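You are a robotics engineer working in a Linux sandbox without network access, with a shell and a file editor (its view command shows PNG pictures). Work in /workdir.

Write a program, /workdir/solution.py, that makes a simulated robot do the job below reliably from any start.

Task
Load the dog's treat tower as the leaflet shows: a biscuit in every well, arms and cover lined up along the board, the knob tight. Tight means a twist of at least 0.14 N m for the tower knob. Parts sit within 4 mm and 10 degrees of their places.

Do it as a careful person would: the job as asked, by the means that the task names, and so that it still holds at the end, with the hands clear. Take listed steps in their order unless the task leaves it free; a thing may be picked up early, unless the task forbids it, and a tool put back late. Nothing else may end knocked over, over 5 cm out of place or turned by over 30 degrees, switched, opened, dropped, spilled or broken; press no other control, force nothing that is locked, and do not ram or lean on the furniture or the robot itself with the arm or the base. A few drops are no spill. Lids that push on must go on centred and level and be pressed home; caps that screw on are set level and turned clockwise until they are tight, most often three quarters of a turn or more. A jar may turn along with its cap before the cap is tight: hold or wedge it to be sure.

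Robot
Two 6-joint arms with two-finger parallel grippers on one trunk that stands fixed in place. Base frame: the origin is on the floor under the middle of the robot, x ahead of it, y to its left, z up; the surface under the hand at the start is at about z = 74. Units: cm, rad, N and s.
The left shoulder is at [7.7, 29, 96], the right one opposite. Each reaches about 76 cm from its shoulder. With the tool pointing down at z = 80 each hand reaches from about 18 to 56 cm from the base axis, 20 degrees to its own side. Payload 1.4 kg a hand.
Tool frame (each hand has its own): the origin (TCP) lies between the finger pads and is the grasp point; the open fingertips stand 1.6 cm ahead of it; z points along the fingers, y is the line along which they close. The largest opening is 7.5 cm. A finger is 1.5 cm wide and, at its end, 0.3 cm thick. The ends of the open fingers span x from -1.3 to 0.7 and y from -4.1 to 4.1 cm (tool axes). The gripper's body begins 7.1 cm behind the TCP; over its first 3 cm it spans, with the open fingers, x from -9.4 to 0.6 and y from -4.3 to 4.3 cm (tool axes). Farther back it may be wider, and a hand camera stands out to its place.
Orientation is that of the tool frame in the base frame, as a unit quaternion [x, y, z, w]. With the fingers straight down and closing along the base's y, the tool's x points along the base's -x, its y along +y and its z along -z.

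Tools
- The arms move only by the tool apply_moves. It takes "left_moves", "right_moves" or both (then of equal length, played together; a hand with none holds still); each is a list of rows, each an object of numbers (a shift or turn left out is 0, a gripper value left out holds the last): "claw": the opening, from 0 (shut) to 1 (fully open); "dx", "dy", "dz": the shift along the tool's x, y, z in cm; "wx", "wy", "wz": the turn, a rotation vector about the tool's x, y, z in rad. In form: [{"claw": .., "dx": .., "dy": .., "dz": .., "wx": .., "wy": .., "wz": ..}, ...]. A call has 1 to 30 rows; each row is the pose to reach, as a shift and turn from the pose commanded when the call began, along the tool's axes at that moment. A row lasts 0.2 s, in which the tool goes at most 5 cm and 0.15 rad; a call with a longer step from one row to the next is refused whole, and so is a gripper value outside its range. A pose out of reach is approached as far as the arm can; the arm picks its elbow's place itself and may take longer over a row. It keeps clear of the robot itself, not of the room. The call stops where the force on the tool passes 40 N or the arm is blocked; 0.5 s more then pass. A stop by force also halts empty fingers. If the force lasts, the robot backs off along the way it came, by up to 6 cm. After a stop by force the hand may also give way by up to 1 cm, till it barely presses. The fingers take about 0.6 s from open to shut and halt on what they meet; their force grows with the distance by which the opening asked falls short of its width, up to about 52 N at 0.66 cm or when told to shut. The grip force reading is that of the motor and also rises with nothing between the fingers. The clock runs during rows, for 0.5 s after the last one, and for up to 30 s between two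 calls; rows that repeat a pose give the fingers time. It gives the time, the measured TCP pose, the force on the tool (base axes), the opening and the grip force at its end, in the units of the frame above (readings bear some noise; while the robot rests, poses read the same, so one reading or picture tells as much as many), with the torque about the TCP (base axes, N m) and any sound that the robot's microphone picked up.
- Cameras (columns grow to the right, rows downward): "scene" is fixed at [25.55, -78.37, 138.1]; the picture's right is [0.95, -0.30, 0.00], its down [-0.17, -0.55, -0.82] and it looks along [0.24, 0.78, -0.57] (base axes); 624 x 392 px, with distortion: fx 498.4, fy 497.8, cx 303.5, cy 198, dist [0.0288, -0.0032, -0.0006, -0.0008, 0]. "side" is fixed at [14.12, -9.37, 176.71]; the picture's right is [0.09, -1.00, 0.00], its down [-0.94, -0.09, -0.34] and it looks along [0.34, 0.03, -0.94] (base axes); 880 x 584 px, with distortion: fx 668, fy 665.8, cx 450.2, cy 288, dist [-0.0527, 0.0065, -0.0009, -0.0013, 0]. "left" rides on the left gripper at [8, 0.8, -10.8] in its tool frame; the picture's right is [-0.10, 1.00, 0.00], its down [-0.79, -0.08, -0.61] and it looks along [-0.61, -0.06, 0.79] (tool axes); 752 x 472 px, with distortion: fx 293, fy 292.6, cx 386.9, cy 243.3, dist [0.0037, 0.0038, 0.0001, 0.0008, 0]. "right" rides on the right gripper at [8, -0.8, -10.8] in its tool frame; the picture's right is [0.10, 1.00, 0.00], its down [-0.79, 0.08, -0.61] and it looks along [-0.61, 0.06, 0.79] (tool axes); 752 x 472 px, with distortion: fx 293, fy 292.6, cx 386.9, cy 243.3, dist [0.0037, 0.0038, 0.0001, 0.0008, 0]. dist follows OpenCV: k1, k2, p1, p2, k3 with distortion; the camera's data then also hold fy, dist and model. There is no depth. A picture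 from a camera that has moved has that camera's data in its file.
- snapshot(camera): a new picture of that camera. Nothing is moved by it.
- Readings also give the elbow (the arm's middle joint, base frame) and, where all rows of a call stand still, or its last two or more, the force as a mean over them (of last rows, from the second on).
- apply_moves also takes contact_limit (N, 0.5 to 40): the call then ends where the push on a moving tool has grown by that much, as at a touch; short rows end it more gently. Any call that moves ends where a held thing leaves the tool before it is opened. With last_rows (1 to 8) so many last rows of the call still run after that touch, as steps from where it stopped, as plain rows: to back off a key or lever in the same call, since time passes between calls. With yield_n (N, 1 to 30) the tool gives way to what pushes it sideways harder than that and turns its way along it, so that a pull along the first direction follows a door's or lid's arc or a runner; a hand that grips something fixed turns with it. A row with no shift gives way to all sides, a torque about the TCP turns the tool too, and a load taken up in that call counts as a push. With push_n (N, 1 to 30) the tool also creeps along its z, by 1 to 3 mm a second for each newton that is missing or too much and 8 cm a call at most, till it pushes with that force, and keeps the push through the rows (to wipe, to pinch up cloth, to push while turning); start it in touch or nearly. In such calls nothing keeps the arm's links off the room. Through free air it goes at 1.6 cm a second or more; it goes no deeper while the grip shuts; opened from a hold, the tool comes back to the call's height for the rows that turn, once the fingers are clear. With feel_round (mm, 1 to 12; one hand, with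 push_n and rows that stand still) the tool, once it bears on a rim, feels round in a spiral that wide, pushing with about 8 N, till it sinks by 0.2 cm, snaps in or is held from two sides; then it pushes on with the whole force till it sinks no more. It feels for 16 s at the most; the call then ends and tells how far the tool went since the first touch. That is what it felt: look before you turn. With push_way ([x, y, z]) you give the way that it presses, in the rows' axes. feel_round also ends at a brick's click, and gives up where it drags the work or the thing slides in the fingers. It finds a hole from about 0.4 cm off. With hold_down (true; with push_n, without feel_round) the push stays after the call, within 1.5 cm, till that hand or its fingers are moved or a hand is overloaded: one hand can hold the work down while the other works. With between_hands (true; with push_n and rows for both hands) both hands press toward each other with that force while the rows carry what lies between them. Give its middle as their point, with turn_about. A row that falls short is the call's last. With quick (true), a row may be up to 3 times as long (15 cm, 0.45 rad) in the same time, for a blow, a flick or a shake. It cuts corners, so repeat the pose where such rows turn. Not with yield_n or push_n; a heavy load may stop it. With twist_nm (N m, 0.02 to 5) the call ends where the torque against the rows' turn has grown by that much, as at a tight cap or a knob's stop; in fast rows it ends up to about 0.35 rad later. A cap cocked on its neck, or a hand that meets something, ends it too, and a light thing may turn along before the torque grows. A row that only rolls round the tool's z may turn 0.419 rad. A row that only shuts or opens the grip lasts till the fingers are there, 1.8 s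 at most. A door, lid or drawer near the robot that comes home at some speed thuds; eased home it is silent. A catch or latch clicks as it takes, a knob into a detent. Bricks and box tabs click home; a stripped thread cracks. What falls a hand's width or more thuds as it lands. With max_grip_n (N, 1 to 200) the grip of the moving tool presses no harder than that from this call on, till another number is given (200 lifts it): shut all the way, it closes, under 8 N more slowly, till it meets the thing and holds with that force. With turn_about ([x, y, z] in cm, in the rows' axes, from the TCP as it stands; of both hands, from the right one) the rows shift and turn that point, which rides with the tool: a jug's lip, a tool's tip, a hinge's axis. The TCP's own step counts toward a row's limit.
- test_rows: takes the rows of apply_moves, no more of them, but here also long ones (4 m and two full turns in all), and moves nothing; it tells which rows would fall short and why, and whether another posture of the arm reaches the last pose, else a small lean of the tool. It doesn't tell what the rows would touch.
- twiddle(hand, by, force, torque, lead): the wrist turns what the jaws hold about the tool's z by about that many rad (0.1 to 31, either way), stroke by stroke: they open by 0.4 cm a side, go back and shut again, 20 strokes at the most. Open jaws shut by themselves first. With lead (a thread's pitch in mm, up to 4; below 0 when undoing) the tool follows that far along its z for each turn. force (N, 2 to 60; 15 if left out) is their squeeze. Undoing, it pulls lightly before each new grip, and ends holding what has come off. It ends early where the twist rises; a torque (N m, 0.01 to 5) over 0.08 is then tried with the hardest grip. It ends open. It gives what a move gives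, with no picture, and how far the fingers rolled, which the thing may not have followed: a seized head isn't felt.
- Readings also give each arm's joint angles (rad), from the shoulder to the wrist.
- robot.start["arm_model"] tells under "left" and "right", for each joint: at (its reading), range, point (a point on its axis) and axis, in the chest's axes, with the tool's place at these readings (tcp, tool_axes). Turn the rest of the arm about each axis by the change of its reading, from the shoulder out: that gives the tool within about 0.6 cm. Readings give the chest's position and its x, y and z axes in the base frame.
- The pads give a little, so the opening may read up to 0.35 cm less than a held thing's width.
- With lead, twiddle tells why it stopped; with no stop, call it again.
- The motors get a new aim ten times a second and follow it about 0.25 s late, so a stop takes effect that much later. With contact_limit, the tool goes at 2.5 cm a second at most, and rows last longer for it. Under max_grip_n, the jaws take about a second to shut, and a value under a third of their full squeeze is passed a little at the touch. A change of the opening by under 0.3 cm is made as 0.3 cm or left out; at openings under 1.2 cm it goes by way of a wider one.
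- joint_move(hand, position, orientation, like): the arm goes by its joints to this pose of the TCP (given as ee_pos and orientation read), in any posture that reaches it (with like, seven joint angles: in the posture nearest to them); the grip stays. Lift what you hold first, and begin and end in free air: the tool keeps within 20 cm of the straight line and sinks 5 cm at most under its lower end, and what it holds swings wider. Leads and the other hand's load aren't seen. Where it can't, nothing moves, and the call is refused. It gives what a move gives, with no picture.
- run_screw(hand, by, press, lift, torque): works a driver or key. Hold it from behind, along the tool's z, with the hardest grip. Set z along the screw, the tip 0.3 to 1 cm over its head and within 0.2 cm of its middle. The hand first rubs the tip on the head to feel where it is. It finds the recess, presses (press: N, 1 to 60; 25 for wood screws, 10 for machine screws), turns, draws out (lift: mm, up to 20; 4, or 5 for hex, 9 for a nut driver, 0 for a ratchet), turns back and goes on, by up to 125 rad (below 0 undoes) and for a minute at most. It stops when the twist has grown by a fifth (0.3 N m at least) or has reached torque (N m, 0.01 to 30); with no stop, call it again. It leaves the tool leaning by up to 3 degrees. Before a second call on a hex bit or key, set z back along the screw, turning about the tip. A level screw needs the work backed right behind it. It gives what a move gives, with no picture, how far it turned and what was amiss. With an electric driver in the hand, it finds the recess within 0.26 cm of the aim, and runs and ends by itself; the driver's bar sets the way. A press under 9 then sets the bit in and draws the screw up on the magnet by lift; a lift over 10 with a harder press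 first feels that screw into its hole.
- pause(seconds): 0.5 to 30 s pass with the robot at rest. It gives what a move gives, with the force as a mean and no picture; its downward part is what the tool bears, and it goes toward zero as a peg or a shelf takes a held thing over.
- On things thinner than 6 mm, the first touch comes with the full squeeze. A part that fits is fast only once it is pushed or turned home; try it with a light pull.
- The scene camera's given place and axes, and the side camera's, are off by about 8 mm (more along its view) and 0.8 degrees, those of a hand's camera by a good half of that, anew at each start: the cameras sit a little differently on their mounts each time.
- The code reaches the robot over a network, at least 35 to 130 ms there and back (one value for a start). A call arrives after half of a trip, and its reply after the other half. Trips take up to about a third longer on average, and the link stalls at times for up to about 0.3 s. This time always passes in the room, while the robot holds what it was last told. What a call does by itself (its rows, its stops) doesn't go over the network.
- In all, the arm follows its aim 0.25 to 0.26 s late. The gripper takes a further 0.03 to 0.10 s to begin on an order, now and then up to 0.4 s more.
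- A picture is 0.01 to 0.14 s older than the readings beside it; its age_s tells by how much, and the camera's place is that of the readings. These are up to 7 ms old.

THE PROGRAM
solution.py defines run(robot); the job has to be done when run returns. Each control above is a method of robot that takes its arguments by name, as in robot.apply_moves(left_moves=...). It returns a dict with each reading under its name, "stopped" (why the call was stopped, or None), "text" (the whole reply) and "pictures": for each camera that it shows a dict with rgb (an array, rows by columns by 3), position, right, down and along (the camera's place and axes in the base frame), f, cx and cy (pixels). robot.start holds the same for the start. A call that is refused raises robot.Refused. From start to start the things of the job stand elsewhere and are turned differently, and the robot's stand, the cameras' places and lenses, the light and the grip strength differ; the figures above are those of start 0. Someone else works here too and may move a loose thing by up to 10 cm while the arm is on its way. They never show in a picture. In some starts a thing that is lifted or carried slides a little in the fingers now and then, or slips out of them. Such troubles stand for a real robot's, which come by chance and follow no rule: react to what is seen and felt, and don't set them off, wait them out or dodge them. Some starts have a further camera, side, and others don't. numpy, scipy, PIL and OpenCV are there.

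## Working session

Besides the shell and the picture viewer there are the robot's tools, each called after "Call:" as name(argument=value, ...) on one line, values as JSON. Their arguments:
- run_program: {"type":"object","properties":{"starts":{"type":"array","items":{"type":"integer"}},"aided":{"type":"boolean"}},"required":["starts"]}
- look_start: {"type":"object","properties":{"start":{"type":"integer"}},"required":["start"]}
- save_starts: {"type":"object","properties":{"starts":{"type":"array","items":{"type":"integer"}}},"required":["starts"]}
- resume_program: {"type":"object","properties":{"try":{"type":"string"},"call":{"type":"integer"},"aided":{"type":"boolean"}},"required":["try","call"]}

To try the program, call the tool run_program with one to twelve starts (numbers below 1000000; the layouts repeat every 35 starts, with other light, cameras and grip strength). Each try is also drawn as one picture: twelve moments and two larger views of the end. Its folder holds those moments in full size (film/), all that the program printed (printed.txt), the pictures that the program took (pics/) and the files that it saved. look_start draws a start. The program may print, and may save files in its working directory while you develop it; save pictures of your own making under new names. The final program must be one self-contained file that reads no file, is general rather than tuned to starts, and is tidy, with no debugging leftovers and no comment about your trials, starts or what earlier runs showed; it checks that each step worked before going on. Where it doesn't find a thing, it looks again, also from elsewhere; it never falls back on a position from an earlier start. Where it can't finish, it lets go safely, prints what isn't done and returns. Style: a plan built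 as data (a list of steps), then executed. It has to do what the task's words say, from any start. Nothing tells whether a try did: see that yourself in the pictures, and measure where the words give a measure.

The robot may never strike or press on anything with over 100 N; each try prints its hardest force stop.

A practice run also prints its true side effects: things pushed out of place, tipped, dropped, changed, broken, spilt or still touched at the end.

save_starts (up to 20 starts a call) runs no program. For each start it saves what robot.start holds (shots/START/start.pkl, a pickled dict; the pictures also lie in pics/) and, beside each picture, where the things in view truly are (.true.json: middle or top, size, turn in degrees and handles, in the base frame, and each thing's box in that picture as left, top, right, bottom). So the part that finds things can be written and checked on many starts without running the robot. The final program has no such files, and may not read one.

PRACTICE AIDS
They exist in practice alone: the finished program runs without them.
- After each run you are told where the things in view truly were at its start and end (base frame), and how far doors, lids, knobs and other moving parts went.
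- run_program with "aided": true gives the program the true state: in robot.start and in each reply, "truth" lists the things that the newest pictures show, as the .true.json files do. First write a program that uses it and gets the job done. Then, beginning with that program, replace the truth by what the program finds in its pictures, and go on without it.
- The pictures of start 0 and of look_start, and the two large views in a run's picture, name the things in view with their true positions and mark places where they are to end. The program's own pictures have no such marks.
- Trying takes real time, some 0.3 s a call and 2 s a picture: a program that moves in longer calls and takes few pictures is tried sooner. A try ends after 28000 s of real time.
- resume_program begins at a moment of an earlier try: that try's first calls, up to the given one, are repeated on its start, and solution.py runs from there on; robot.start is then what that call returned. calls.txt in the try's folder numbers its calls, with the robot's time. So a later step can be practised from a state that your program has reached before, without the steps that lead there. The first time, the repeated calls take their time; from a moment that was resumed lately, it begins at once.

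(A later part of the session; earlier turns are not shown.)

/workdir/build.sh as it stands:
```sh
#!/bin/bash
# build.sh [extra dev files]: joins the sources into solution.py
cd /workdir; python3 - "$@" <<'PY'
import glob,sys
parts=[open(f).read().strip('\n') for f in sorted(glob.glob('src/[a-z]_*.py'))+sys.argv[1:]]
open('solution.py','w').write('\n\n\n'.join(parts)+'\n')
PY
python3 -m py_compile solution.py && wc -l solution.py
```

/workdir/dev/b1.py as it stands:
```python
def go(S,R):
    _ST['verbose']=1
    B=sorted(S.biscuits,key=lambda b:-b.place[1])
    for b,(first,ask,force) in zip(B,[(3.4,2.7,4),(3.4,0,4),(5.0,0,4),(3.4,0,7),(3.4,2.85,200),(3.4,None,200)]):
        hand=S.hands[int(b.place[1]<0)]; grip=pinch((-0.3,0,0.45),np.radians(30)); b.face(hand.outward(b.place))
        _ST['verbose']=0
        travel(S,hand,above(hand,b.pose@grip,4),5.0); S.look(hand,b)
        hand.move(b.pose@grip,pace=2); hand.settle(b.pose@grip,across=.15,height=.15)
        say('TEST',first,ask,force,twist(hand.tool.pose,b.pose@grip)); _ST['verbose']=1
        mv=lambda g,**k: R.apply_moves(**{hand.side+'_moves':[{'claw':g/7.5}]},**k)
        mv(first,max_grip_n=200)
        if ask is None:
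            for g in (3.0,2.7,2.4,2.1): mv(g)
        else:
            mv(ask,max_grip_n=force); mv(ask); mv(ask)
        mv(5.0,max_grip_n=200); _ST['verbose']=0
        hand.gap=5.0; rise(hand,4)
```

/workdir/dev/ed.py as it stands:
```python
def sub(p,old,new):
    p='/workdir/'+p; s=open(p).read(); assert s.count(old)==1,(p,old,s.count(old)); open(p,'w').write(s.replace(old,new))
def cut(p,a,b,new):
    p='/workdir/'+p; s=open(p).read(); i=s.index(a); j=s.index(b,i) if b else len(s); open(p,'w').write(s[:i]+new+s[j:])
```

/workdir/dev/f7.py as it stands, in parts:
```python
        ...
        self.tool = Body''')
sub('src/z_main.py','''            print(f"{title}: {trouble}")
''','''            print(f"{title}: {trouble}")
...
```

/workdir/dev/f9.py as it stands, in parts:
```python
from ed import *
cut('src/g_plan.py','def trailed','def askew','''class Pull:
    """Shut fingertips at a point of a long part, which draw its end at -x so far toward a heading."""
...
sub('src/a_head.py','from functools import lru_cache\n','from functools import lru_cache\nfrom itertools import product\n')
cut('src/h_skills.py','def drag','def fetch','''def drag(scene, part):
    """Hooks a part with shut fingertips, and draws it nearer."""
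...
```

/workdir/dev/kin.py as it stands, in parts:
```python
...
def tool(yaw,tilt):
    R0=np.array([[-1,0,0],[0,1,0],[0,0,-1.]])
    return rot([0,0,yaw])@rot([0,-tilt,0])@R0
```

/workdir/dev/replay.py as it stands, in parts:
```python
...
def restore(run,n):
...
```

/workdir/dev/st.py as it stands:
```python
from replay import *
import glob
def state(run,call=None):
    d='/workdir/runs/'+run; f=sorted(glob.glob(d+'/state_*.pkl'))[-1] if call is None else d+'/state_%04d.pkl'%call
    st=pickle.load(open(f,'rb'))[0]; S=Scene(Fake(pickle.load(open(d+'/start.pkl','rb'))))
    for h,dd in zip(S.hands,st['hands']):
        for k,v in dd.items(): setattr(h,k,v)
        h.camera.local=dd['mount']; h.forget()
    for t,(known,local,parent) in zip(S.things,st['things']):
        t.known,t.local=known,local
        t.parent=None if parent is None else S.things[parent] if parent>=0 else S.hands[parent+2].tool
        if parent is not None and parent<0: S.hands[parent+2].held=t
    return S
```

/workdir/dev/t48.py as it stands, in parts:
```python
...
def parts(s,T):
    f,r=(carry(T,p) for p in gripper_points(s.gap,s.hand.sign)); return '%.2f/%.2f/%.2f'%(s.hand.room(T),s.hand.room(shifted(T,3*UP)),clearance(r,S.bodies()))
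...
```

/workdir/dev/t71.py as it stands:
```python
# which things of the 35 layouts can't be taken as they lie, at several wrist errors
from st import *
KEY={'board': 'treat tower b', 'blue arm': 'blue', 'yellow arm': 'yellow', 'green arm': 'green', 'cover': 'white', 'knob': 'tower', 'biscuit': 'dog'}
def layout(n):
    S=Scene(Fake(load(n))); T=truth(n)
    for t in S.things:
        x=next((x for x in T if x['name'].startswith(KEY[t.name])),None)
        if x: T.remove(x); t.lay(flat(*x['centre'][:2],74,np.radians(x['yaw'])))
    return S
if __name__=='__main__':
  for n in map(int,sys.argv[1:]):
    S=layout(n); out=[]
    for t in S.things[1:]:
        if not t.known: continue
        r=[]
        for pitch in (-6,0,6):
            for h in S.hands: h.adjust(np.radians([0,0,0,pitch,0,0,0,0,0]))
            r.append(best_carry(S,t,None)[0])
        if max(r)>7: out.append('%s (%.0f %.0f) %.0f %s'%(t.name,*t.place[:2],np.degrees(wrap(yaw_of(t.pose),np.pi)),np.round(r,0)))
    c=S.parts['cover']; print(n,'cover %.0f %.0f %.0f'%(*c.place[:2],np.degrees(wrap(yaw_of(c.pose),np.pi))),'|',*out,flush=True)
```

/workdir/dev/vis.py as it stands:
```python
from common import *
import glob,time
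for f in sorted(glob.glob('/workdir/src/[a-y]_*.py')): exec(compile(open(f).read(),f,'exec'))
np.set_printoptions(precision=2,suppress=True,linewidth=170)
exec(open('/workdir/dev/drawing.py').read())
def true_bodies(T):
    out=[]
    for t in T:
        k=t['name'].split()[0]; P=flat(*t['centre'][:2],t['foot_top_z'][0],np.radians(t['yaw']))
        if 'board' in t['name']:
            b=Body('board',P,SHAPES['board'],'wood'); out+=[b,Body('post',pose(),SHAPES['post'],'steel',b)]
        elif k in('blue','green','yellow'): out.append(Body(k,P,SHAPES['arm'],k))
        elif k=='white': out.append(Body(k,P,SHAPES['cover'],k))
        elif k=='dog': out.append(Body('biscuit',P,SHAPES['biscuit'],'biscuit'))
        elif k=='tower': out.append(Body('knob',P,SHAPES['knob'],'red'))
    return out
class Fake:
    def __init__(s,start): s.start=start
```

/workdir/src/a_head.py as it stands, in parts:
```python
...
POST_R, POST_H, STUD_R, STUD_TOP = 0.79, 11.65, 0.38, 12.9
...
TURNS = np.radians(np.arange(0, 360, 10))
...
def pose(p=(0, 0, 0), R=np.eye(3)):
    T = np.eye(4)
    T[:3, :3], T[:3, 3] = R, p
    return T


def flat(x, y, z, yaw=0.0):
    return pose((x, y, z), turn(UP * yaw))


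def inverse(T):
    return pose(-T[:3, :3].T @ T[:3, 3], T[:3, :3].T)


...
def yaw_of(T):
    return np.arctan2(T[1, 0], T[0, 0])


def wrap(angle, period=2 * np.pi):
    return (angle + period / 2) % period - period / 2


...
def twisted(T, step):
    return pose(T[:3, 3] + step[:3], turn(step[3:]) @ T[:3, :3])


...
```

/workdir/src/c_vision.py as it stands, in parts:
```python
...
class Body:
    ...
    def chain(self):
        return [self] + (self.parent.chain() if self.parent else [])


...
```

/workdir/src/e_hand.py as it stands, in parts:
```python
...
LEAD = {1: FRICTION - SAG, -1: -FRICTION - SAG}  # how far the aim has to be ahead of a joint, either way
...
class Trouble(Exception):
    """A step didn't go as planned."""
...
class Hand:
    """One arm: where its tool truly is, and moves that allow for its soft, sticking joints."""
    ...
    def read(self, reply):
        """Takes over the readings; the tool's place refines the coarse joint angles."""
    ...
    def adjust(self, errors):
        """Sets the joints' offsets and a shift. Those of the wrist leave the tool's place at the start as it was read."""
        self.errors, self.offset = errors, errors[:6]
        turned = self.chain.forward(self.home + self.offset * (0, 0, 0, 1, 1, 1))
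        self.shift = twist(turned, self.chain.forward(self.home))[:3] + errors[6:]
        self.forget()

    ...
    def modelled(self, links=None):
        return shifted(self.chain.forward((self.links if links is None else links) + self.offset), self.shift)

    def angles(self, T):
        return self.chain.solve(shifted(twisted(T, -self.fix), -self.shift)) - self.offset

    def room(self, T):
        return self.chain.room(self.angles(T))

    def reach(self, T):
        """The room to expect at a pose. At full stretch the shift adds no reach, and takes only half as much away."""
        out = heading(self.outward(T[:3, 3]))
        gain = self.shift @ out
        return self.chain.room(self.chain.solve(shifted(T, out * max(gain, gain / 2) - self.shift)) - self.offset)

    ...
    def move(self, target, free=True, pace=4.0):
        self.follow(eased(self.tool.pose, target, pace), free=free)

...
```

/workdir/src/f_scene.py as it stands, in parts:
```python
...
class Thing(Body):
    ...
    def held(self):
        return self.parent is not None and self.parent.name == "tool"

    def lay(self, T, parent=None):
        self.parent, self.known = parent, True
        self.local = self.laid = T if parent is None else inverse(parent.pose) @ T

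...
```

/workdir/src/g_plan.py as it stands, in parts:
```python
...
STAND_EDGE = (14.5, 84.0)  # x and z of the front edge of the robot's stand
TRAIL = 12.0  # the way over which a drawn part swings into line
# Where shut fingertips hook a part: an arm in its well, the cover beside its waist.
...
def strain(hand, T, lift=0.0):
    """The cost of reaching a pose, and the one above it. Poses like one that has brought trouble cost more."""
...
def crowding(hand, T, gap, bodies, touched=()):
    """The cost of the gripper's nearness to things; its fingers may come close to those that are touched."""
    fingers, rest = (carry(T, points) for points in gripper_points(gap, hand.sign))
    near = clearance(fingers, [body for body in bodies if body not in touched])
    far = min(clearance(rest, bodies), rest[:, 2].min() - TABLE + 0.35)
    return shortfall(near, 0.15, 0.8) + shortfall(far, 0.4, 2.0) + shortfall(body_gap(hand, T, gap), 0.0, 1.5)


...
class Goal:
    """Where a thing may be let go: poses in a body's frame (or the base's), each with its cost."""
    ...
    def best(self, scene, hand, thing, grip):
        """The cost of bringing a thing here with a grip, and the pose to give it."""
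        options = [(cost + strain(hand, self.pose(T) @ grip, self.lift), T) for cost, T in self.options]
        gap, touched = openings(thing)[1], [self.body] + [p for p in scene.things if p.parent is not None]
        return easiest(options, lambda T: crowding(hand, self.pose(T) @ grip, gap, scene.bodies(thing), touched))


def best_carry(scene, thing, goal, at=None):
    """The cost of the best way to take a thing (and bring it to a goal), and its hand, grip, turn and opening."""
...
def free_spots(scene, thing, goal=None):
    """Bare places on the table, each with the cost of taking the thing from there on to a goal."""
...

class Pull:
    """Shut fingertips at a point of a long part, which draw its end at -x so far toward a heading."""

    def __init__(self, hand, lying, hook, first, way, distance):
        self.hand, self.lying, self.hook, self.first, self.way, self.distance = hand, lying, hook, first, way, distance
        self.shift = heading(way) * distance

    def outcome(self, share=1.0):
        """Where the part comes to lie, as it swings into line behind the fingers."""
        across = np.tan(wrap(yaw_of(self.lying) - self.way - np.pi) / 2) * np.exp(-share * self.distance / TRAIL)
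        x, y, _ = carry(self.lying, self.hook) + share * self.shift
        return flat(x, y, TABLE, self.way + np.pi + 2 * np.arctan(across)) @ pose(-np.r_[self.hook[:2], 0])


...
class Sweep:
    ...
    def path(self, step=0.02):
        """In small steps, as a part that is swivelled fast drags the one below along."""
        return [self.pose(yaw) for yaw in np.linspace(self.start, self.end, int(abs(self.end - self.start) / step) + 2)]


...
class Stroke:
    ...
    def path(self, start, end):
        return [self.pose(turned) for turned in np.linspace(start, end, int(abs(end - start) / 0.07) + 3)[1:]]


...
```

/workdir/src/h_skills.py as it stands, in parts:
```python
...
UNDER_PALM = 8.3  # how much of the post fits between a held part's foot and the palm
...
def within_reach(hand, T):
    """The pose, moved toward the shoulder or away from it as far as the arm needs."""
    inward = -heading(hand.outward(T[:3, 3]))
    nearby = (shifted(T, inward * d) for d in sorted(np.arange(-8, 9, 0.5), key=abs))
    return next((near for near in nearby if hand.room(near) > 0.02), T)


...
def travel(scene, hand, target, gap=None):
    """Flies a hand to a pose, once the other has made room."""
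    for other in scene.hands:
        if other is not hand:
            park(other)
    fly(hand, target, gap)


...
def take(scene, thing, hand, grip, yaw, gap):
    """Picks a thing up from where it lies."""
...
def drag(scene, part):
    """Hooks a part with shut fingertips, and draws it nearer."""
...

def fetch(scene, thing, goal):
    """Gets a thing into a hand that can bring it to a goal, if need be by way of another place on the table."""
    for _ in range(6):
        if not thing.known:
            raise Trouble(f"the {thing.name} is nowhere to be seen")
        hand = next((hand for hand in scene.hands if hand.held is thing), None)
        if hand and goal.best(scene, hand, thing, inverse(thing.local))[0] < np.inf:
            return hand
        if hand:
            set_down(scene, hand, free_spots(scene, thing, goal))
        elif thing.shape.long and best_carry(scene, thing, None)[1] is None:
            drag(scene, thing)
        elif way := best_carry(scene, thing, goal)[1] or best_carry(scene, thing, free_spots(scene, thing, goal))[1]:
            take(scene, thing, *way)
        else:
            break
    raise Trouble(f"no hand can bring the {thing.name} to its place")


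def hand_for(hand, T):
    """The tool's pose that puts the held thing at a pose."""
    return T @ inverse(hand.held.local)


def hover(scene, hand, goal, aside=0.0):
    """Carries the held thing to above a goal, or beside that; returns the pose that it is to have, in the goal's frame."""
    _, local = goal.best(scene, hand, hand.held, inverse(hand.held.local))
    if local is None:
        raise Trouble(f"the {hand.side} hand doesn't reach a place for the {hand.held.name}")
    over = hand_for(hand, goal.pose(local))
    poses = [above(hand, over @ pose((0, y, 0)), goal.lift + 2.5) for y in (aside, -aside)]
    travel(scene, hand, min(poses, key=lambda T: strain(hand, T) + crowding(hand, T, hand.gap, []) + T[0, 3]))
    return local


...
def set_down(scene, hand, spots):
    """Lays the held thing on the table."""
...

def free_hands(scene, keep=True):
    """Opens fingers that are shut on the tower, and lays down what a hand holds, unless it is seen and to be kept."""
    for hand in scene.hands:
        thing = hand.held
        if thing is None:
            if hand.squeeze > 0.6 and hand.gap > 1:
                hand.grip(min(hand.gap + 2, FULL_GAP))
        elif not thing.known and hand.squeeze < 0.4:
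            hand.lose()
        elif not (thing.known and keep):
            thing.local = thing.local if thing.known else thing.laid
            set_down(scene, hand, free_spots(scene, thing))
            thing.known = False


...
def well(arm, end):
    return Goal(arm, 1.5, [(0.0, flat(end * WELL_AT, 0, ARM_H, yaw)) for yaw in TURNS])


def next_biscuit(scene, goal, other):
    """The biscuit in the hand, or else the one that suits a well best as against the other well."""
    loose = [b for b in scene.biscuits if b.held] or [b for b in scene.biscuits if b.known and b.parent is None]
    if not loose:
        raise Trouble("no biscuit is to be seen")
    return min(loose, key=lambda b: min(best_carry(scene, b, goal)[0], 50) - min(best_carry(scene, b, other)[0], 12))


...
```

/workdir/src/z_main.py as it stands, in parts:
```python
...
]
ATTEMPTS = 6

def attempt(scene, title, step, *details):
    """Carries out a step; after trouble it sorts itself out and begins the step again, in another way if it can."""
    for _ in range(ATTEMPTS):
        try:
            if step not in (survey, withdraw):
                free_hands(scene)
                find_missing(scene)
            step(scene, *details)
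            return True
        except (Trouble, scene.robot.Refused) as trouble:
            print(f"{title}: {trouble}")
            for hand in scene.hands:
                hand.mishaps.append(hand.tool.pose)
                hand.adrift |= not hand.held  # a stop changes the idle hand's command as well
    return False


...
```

```bash
cd /workdir/dev && cat > t94.py <<'E'
from replay import *
np.set_printoptions(precision=3,suppress=True,linewidth=150)
for run,ns in (('067_start51',(107,108,109,111,113,120,125,126,127,129)),('070_start121',(83,84,85,86,87,88,92,94,97))):
  for n in ns:
    S,h,w,tr=restore(run,n); print(n,h.links,round(h.chain.room(h.links),2),round(h.reach(h.tool.pose),2),h.tool.place,round(np.degrees(np.arccos(-h.tool.pose[2,2]))),(h.lead[1]-LEAD[1])[1:4],(h.lead[-1]-LEAD[-1])[1:4])
E
python3 t94.py; for r in 066_start31 066_start34 066_start19; do grep -A1 "STEP set_knob" ../runs/$r/log.txt | tail -1; done
```

```text
107 [ 0.21   0.894  0.916  0.733  1.099 -0.5  ] 0.29 0.32 [ 61.24  -11.852  91.98 ] 45 [ 0.003  0.002 -0.   ] [ 0.012 -0.006  0.001]
108 [ 0.211  0.912  0.953  0.674  1.086 -0.494] 0.31 0.33 [ 61.345 -11.605  90.192] 45 [ 0.002  0.007 -0.002] [ 0.012 -0.004 -0.004]
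109 [ 0.211  0.908  1.005  0.614  1.076 -0.489] 0.33 0.35 [ 61.39  -11.538  89.226] 45 [ 0.     0.005 -0.   ] [ 0.006 -0.005  0.001]
111 [ 0.222  0.897  1.011  0.619  1.119 -0.48 ] 0.34 0.35 [ 61.341 -11.516  89.359] 44 [-0.002  0.005  0.006] [-0.002 -0.005  0.003]
113 [ 0.231  0.923  0.941  0.693  1.15  -0.487] 0.3 0.32 [ 61.298 -11.539  89.413] 42 [0.005 0.004 0.008] [ 0.    -0.01   0.004]
120 [ 0.242  1.007  0.775  0.827  1.185 -0.486] 0.22 0.26 [ 61.37  -11.365  88.947] 39 [0.006 0.003 0.004] [ 0.001 -0.009  0.001]
125 [ 0.248  0.988  0.783  0.839  1.21  -0.519] 0.22 0.26 [ 61.233 -11.52   89.649] 38 [0.008 0.003 0.012] [-0.003 -0.009  0.004]
126 [ 0.248  0.997  0.784  0.84   1.192 -0.519] 0.22 0.25 [ 61.061 -11.267  89.168] 38 [0.008 0.003 0.012] [-0.003 -0.009  0.004]
127 [0.325 1.012 0.637 0.945 1.621 0.133] 0.15 0.19 [ 61.059 -11.049  91.996] 35 [ 0.009 -0.002  0.012] [ 0.    -0.01   0.006]
129 [0.333 0.894 0.974 0.642 1.649 0.157] 0.32 0.35 [ 61.278 -10.902  89.846] 40 [0.007 0.005 0.009] [-0.006 -0.009 -0.003]
83 [0.758 1.093 0.614 0.535 1.623 0.038] 0.14 0.19 [ 54.19  -15.702  93.646] 55 [ 0.    -0.     0.003] [ 0.009 -0.003 -0.001]
84 [ 0.608  1.194  0.463  0.536  1.506 -0.031] 0.06 0.14 [61.045 -9.862 92.753] 57 [ 0.005 -0.002  0.008] [ 0.01  -0.008  0.001]
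85 [ 0.616  1.155  0.641  0.414  1.51  -0.006] 0.15 0.16 [61.066 -9.993 89.972] 56 [0.003 0.002 0.008] [ 0.003 -0.007 -0.001]
86 [ 0.603  1.175  0.59   0.445  1.483 -0.042] 0.13 0.17 [61.055 -9.777 90.126] 56 [0.005 0.004 0.003] [ 0.004 -0.002 -0.004]
87 [ 0.601  1.177  0.653  0.38   1.477 -0.048] 0.16 0.2 [61.109 -9.819 88.369] 56 [0.006 0.    0.003] [ 0.004 -0.003 -0.002]
88 [ 0.601  1.203  0.611  0.401  1.482 -0.04 ] 0.14 0.19 [61.181 -9.85  88.391] 56 [0.006 0.    0.001] [ 0.004 -0.003 -0.005]
92 [ 0.61   1.207  0.597  0.424  1.501 -0.036] 0.13 0.19 [61.076 -9.826 88.052] 56 [ 0.011 -0.001  0.006] [ 0.005 -0.008 -0.002]
94 [ 0.61   1.206  0.56   0.449  1.503 -0.039] 0.11 0.18 [61.221 -9.954 89.158] 56 [0.008 0.005 0.007] [-0.005 -0.006 -0.003]
97 [ 0.61   1.194  0.686  0.337  1.501 -0.044] 0.17 0.23 [60.859 -9.894 86.694] 56 [0.008 0.004 0.009] [-0.007 -0.006  0.002]
 344   628  take knob left tilt 45 [36.32 -4.41 74.  ]
 414   720  take knob left tilt 45 [ 36.43 -18.12  74.  ]
 607  1037  take knob left tilt 45 [ 26.11 -12.05  74.  ]
```

```bash
cd /workdir/dev && cat mkres.py && cat > lg.py <<'E'
_hrun = Hand.run
_G = open('steps.txt', 'w')
def hrun(h, path, gap=None, free=True):
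    m0, l0 = h.motors, h.links; want = path[-1] - l0; lead = dict(h.lead)
    _hrun(h, path, gap, free)
    print(_ST['calls'], len(path), int(free), *np.round(np.r_[want, h.motors - m0, lead[1], lead[-1], m0], 4), file=_G, flush=True)
Hand.run = hrun
E
(cat lg.py; echo "def go(S,R): set_knob(S)") > b1.py; python3 mkres.py 067_start51 429 b1.py; cd ..; ./build.sh dev/wrap.py dev/r.py
```

```text
# mkres.py RUN CALL body.py : dev/r.py resumes with the scene as it was; body defines go(scene, robot)
import sys,pickle,base64,zlib,os,re
run,call,body=sys.argv[1:4]; d='/workdir/runs/'+run
st,calls=pickle.load(open(f'{d}/state_{int(call):04d}.pkl','rb'))
if os.path.exists(d+'/start.pkl'): start=pickle.load(open(d+'/start.pkl','rb'))
else:
    s=pickle.load(open('/workdir/shots/%s/start.pkl'%re.search(r'start(\d+)',run)[1],'rb'))
    start={k:v if k!='pictures' else {c:dict(p,rgb=None) for c,p in v.items()} for k,v in s.items() if k not in('truth','text')}
blob=base64.b64encode(zlib.compress(pickle.dumps((st,calls,start)))).decode()
open('/workdir/dev/r.py','w').write(open(body).read()+f'''
def run(robot):
    import base64, zlib
    st, _ST['calls'], start = _pk.loads(zlib.decompress(base64.b64decode("{blob}")))
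    _pk.dump(start, open('start.pkl', 'wb'))
    R = _Robot(robot); R.start = start
    S = _ST['S'] = Scene(R); _restore(S, st)
    go(S, R)
''')
2028 solution.py
```

Call:
resume_program(try="067_start51", call=429, aided=true)

```text
start 51: the program ran to its end; ended at 793 s after 36 calls; force stops 0; side effects: none; picture: runs/071_start51/film.png
truly, at the start (base frame, cm): treat tower board middle [61.8, -11.1, 80.4], turned -88.0 degrees; blue swivel arm middle [59.9, -31.5, 75.2], turned 1.0 degrees; dog biscuit middle [37.2, -25.7, 74.7], turned -161.0 degrees; dog biscuit middle [33.2, 2.9, 74.7], turned -139.0 degrees; yellow swivel arm middle [53.4, 29.3, 75.2], turned 101.0 degrees; dog biscuit middle [40.9, 4.1, 74.7], turned -61.0 degrees; dog biscuit middle [41.9, -4.7, 74.7], turned 6.0 degrees; green swivel arm middle [48.8, -44.5, 75.2], turned 18.0 degrees; dog biscuit middle [46.7, -13.0, 74.7], turned 104.0 degrees; dog biscuit middle [44.8, -22.4, 74.7], turned -144.0 degrees; white swivel cover middle [58.7, 12.5, 74.7], turned 0.0 degrees; tower knob middle [28.7, -7.9, 75.2], turned -131.0 degrees
truly, at the end (base frame, cm): treat tower board middle [61.8, -11.1, 80.4], turned -88.0 degrees; blue swivel arm middle [61.8, -11.1, 78.4], turned 91.0 degrees; dog biscuit middle [61.4, -4.3, 83.4], turned 169.0 degrees; dog biscuit middle [61.7, -17.9, 83.4], turned 170.0 degrees; yellow swivel arm middle [61.8, -11.1, 80.8], turned 91.0 degrees; dog biscuit middle [61.5, -4.2, 78.5], turned -69.0 degrees; dog biscuit middle [61.9, -18.0, 78.5], turned -24.0 degrees; green swivel arm middle [61.8, -11.1, 83.2], turned 90.0 degrees; dog biscuit middle [61.7, -4.4, 80.9], turned 125.0 degrees; dog biscuit middle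 [61.8, -17.9, 80.9], turned -163.0 degrees; white swivel cover middle [61.8, -11.1, 85.1], turned -90.0 degrees; tower knob middle [61.8, -11.1, 87.8], turned 150.0 degrees; treat tower leaflet middle [84.9, -14.1, 87.3], turned -92.0 degrees
```

```bash
cd /workdir; d=$(ls -d runs/071*); cut -c1-170 $d/log.txt | tail -n +5; cat > dev/steps.py <<'E'
import sys,numpy as np
A=np.loadtxt(sys.argv[1]+'/steps.txt')
for r in A:
    if r[1]==2 or len(sys.argv)>2: print(int(r[0]),int(r[1]),' '.join('%3d/%-3d'%(a,b) if abs(a)+abs(b)>0.9 else '   .   ' for a,b in zip((r[3:9]*1000).round(),(r[9:15]*1000).round())),'| sh %d %d el %d %d'%(r[16]*1000,r[22]*1000,r[17]*1000,r[23]*1000))
E
python3 dev/steps.py $d 1 | head -50
```

```text
 441   762  look 3 r d[-0.1 -0.  -0.1 -0.6 -0.1 -0. ] board 0.64/202 knob 0.91/32 est[-0.08  0.08 17.3 ] true[ 0.01  0.2  17.3 ] yaw 69.7/56 tilt 0.7/1 0.1s
 445   767  look 4 r d[ 0.  -0.2  0.   0.3  0.1 -0.1] board 0.74/20 knob 0.87/32 est[-0.28  0.16 14.95] true[-0.19  0.21 14.9 ] yaw 68.7/57 tilt 0.2/0 0.1s
 452   775  look 5 r d[-0.1  0.2 -0.   0.3  0.1  0. ] board 0.74/22 knob 0.87/32 est[ 0.28  0.06 14.73] true[ 0.3   0.09 14.6 ] yaw 69.7/58 tilt 1.3/1 0.1s
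 457   780  look 6 r d[ 0.  -0.1  0.  -0.2 -0.1 -0. ] board 0.77/22 knob 0.84/32 est[-0.22 -0.12 14.45] true[-0.2  -0.09 14.4 ] yaw 68.8/57 tilt 0.4/1 0.1s
 459   782  look 7 r d[-0.   0.1  0.   0.1  0.   0. ] board 0.76/22 knob 0.91/32 est[ 0.02 -0.08 14.35] true[ 0.1 -0.  14.3] yaw 70.0/58 tilt 1.2/0 0.1s
 461   789  look 8 r d[ 0.1 -0.1  0.1 -0.  -0.1 -0. ] board 0.78/25 knob 0.92/32 est[-0.05 -0.04 13.9 ] true[ 0.   0.  13.8] yaw 69.6/58 tilt 0.2/0 0.1s
 461   789   SITS knob 0.0 [ 0.05 -0.04 -0.17] [-6.0, -2.9, 2.8]
 463   790  look 9 r d[ 0.   0.  -0.  -0.1  0.1  0. ] board 0.77/27 knob 0.85/42 est[-0.04 -0.06 13.89] true[ 0.   0.  13.8] yaw 69.7/58 tilt 0.5/0 0.1s
 463   790   SITS knob 0.0 [ 0.06 -0.02 -0.19] [-1.0, -0.2, 1.4]
430 4    .      4/9   -122/-110 118/107    .      0/2   | sh 24 -20 el 19 -22
431 24 590/593 -880/-866 1845/1850 -1246/-1246 326/342 559/567 | sh 24 -20 el 19 -22
433 6   6/8   293/298  33/42  -344/-346 -18/-14   0/3   | sh 19 -21 el 17 -22
435 2   0/-2     .       .    -15/-14    .     -3/-11 | sh 19 -21 el 17 -22
438 4   0/2   -218/-225 -26/-26 244/241   0/-2    0/-2  | sh 19 -21 el 17 -22
440 30 -191/-192 804/795 -1864/-1857 1170/1162 832/832 923/922 | sh 19 -21 el 17 -22
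442 4  -4/-6    5/-5   75/84  -78/-82 -15/-19    .    | sh 19 -21 el 14 -23
443 2  -6/-6    0/-2    0/2      .    -24/-22 -10/-11 | sh 21 -21 el 11 -24
444 2   5/6      .     13/17  -16/-14  18/20    4/6   | sh 21 -21 el 11 -24
446 2    .      9/3     0/-4  -16/-14 -13/-17 -19/-18 | sh 21 -21 el 10 -24
447 2   0/-1    9/2     0/2      .       .     -3/-9  | sh 22 -21 el 10 -24
448 2   0/1     5/0     0/-1    0/2     0/1    11/9   | sh 23 -20 el 10 -24
449 2   0/-2    5/0     0/1     0/2      .      4/5   | sh 24 -20 el 10 -24
450 2   0/-1    0/-2    0/4     0/-2   -4/-4     .    | sh 24 -20 el 10 -24
451 2    .       .      0/-1     .     -3/-9    4/6   | sh 24 -20 el 10 -24
453 2   0/1     6/0     0/1    -7/-18  15/16  -17/-22 | sh 24 -20 el 10 -24
454 2    .      6/0      .      9/5      .       .    | sh 25 -20 el 10 -24
455 2   0/2     6/9     0/-3    5/10     .       .    | sh 26 -20 el 10 -24
456 2   0/-1     .       .      0/-1    7/14   15/18  | sh 26 -20 el 10 -24
458 2    .      0/1     0/-1    0/1   -13/-17  -8/-12 | sh 26 -20 el 10 -24
465 4   0/-2    4/13  -166/-164 162/157    .       .    | sh 26 -20 el 10 -24
```

```bash
cd /workdir/dev && cat > t95.py <<'E'
from replay import *
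np.set_printoptions(precision=2,suppress=True,linewidth=150)
S,h,w,tr=restore('070_start121',88); c=h.held; b=S.board
goal=Goal(b,STUD_TOP+1-10.45,[(0.5*abs(wrap(y,np.pi)),flat(0,0,10.45,y)) for y in TURNS])
def follow(poses,gap=None,free=True):
    r=np.array([h.chain.room(h.angles(T)) for T in poses]); print('  follow',len(poses),r.min().round(2),r[-1].round(2),poses[-1][:3,3]); h.links=h.angles(poses[-1]); h.tool.local=twisted(h.modelled(),h.fix)
h.follow=follow; h.adrift=False; hover.__globals__['park']=lambda h:None
for k in range(3):
    cost,local=goal.best(S,h,c,inverse(c.local)); print(k,cost,np.degrees(yaw_of(local)))
    hover(S,h,goal,9.0); h.move(within_reach(h,hand_for(h,goal.pose(local,goal.lift+1.5)))); h.move(hand_for(h,goal.pose(local,goal.lift)))
    h.mishaps.append(h.tool.pose)
E
python3 t95.py; cat > t96.py <<'E'
from t71 import *
import time
for n in map(int,sys.argv[1:]):
    S=layout(n); b=S.board; out=[]
    for name,seat in (('blue arm',3.25),('yellow arm',5.65),('green arm',8.05),('cover',10.45),('knob',0)):
        release=max(seat,STUD_TOP-UNDER_PALM); t=S.parts[name]
        g=Goal(b,STUD_TOP+1-release,[(0.5*abs(wrap(y,np.pi)),flat(0,0,release,y)) for y in TURNS]) if seat else Goal(b,0.5,[(0.0,flat(0,0,STUD_TOP,y)) for y in TURNS])
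        for h in S.hands: h.adjust(np.radians([0,0,0,-3,0,0,0,0,0]))
        if not t.known: continue
        c,way=best_carry(S,t,g)
        if 2<c<99:
            t0=time.time(); r=best_carry(S,t,free_spots(S,t,g))[0]; _,l=g.best(S,way[0],t,way[1])
            if c-r>1: out.append('%s %.1f/%.1f room %.2f %.0fs'%(name[:5],c,r,way[0].reach(g.pose(l,g.lift)@way[1]),time.time()-t0))
        if seat: t.lay(b.pose@flat(0,0,seat),b)
        for x in [x for x in S.biscuits if x.known][:2]: x.known=False
    if out: print(n,*out,sep=' | ',flush=True)
E
(python3 t96.py $(seq 0 17) > /tmp/a1.txt 2>&1 &  python3 t96.py $(seq 18 34) > /tmp/a2.txt 2>&1; wait); cat /tmp/a1.txt /tmp/a2.txt
```

```text
0 1.2690006367861444 -130.0
  follow 10 0.04 0.04 [ 55.15 -16.53  92.66]
  follow 6 0.03 0.03 [61.1  -9.81 91.65]
  follow 3 0.05 0.09 [61.1  -9.81 90.15]
1 2.1831740522431735 -120.00000000000001
  follow 9 0.03 0.03 [ 54.89 -16.19  92.66]
  follow 6 0.05 0.09 [60.58 -9.69 91.65]
  follow 3 0.07 0.07 [60.98 -9.98 90.15]
2 2.806591862339578 -140.0
  follow 10 0.06 0.17 [ 54.53 -15.65  92.66]
  follow 6 0.03 0.03 [60.85 -9.38 91.65]
  follow 3 -0.01 -0.01 [61.26 -9.67 90.15]
6 | blue  3.4/2.0 room 0.14 3s
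12 | yello 2.8/1.6 room 0.20 7s | cover 2.8/1.6 room 0.20 17s
16 | yello 6.0/1.0 room 0.09 7s | cover 6.0/1.0 room 0.09 15s
21 | yello 4.9/1.4 room 0.15 6s | cover 4.9/1.4 room 0.15 17s
24 | green 2.5/1.1 room 0.24 9s
27 | yello 2.2/0.9 room 0.28 6s | cover 2.2/0.7 room 0.28 12s
32 | yello 3.5/0.6 room 0.13 10s
34 | blue  2.6/1.4 room 0.22 3s | green 2.6/1.4 room 0.22 7s
```

```bash
cd /workdir/dev && python3 - <<'E'
from ed import *
cut_from=open('/workdir/src/h_skills.py').read()
a=cut_from.index('def fetch('); b=cut_from.index('def hand_for(')
new='''def fetch(scene, thing, goal):
    """Gets a thing into a hand that can bring it to a goal, by way of another place on the table where that helps."""
    for _ in range(6):
        if not thing.known:
            raise Trouble(f"the {thing.name} is nowhere to be seen")
        if hand := next((hand for hand in scene.hands if hand.held is thing), None):
            spots = relay(scene, hand, goal)
            if spots is None:
                return hand
            set_down(scene, hand, spots)
        elif way := best_take(scene, thing, goal):
            take(scene, thing, *way)
        elif thing.shape.long:
            drag(scene, thing)
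        else:
            break
    raise Trouble(f"no hand can bring the {thing.name} to its place")


'''
open('/workdir/src/h_skills.py','w').write(cut_from[:a]+new+cut_from[b:])
sub('src/g_plan.py','''class Pull:''','''def best_take(scene, thing, goal):
    """The best way, if there is any, to take a thing: for a goal, or for a place from which that is much easier."""
    cost, way = best_carry(scene, thing, goal)
    if cost > RELAY + best_carry(scene, thing, None)[0]:
        relayed, other = best_carry(scene, thing, free_spots(scene, thing, goal))
        if cost > RELAY + relayed:
            return other
    return way


def relay(scene, hand, goal):
    """Places to lay the held thing down at, if it is much easier to bring to a goal from there."""
    thing, grip = hand.held, inverse(hand.held.local)
    cost = goal.best(scene, hand, thing, grip)[0]
    if cost > RELAY:
        spots = free_spots(scene, thing, goal)
        if cost > RELAY + spots.best(scene, hand, thing, grip)[0]:
            return spots
    return None


class Pull:''')
sub('src/g_plan.py',"TRAIL = 12.0","RELAY = 2.0  # the cost of laying a thing down on its way, to take it anew\nTRAIL = 12.0")
sub('src/h_skills.py',"    travel(scene, hand, min(poses, key=lambda T: strain(hand, T) + crowding(hand, T, hand.gap, []) + T[0, 3]))",
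"    poses.sort(key=hand.room, reverse=True)\n    travel(scene, hand, min(poses, key=lambda T: strain(hand, T) + crowding(hand, T, hand.gap, []) + T[0, 3]))")
sub('src/z_main.py',"    for _ in range(ATTEMPTS):","    for count in range(ATTEMPTS):")
sub('src/z_main.py',"                free_hands(scene)\n","                free_hands(scene, keep=count != ATTEMPTS // 2)\n")
sub('src/z_main.py',"ATTEMPTS = 6","ATTEMPTS = 7")
sub('src/h_skills.py',"def free_hands(scene, keep=True):","def free_hands(scene, keep):")
E
cd ..; ./build.sh; cd dev; cat > t97.py <<'E'
from st import *
import re
for d in sorted(glob.glob('/workdir/runs/%s_*'%sys.argv[1])):
    out=[]
    for m in re.finditer(r'(\d+) +\d+ STEP fill (\w+ arm) (-?1)',open(d+'/log.txt').read()):
        S=state(d.split('/')[-1],int(m[1])); arm=S.parts[m[2]]; g=well(arm,int(m[3])); b=next_biscuit(S,g,well(arm,-int(m[3])))
        c=best_carry(S,b,g)[0]; p=best_carry(S,b,None)[0]
        if c>RELAY+p: out.append('%.1f/%.1f'%(c,best_carry(S,b,free_spots(S,b,g))[0]))
    if out: print(d[-8:],*out,flush=True)
E
(python3 t97.py 066 > /tmp/a1.txt 2>&1 &  python3 t97.py 067 > /tmp/a2.txt 2>&1; wait); cat /tmp/a1.txt /tmp/a2.txt
```

```text
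1919 solution.py
```

```bash
cd /workdir && ./build.sh dev/wrap.py dev/lg.py
```

```text
2042 solution.py
```

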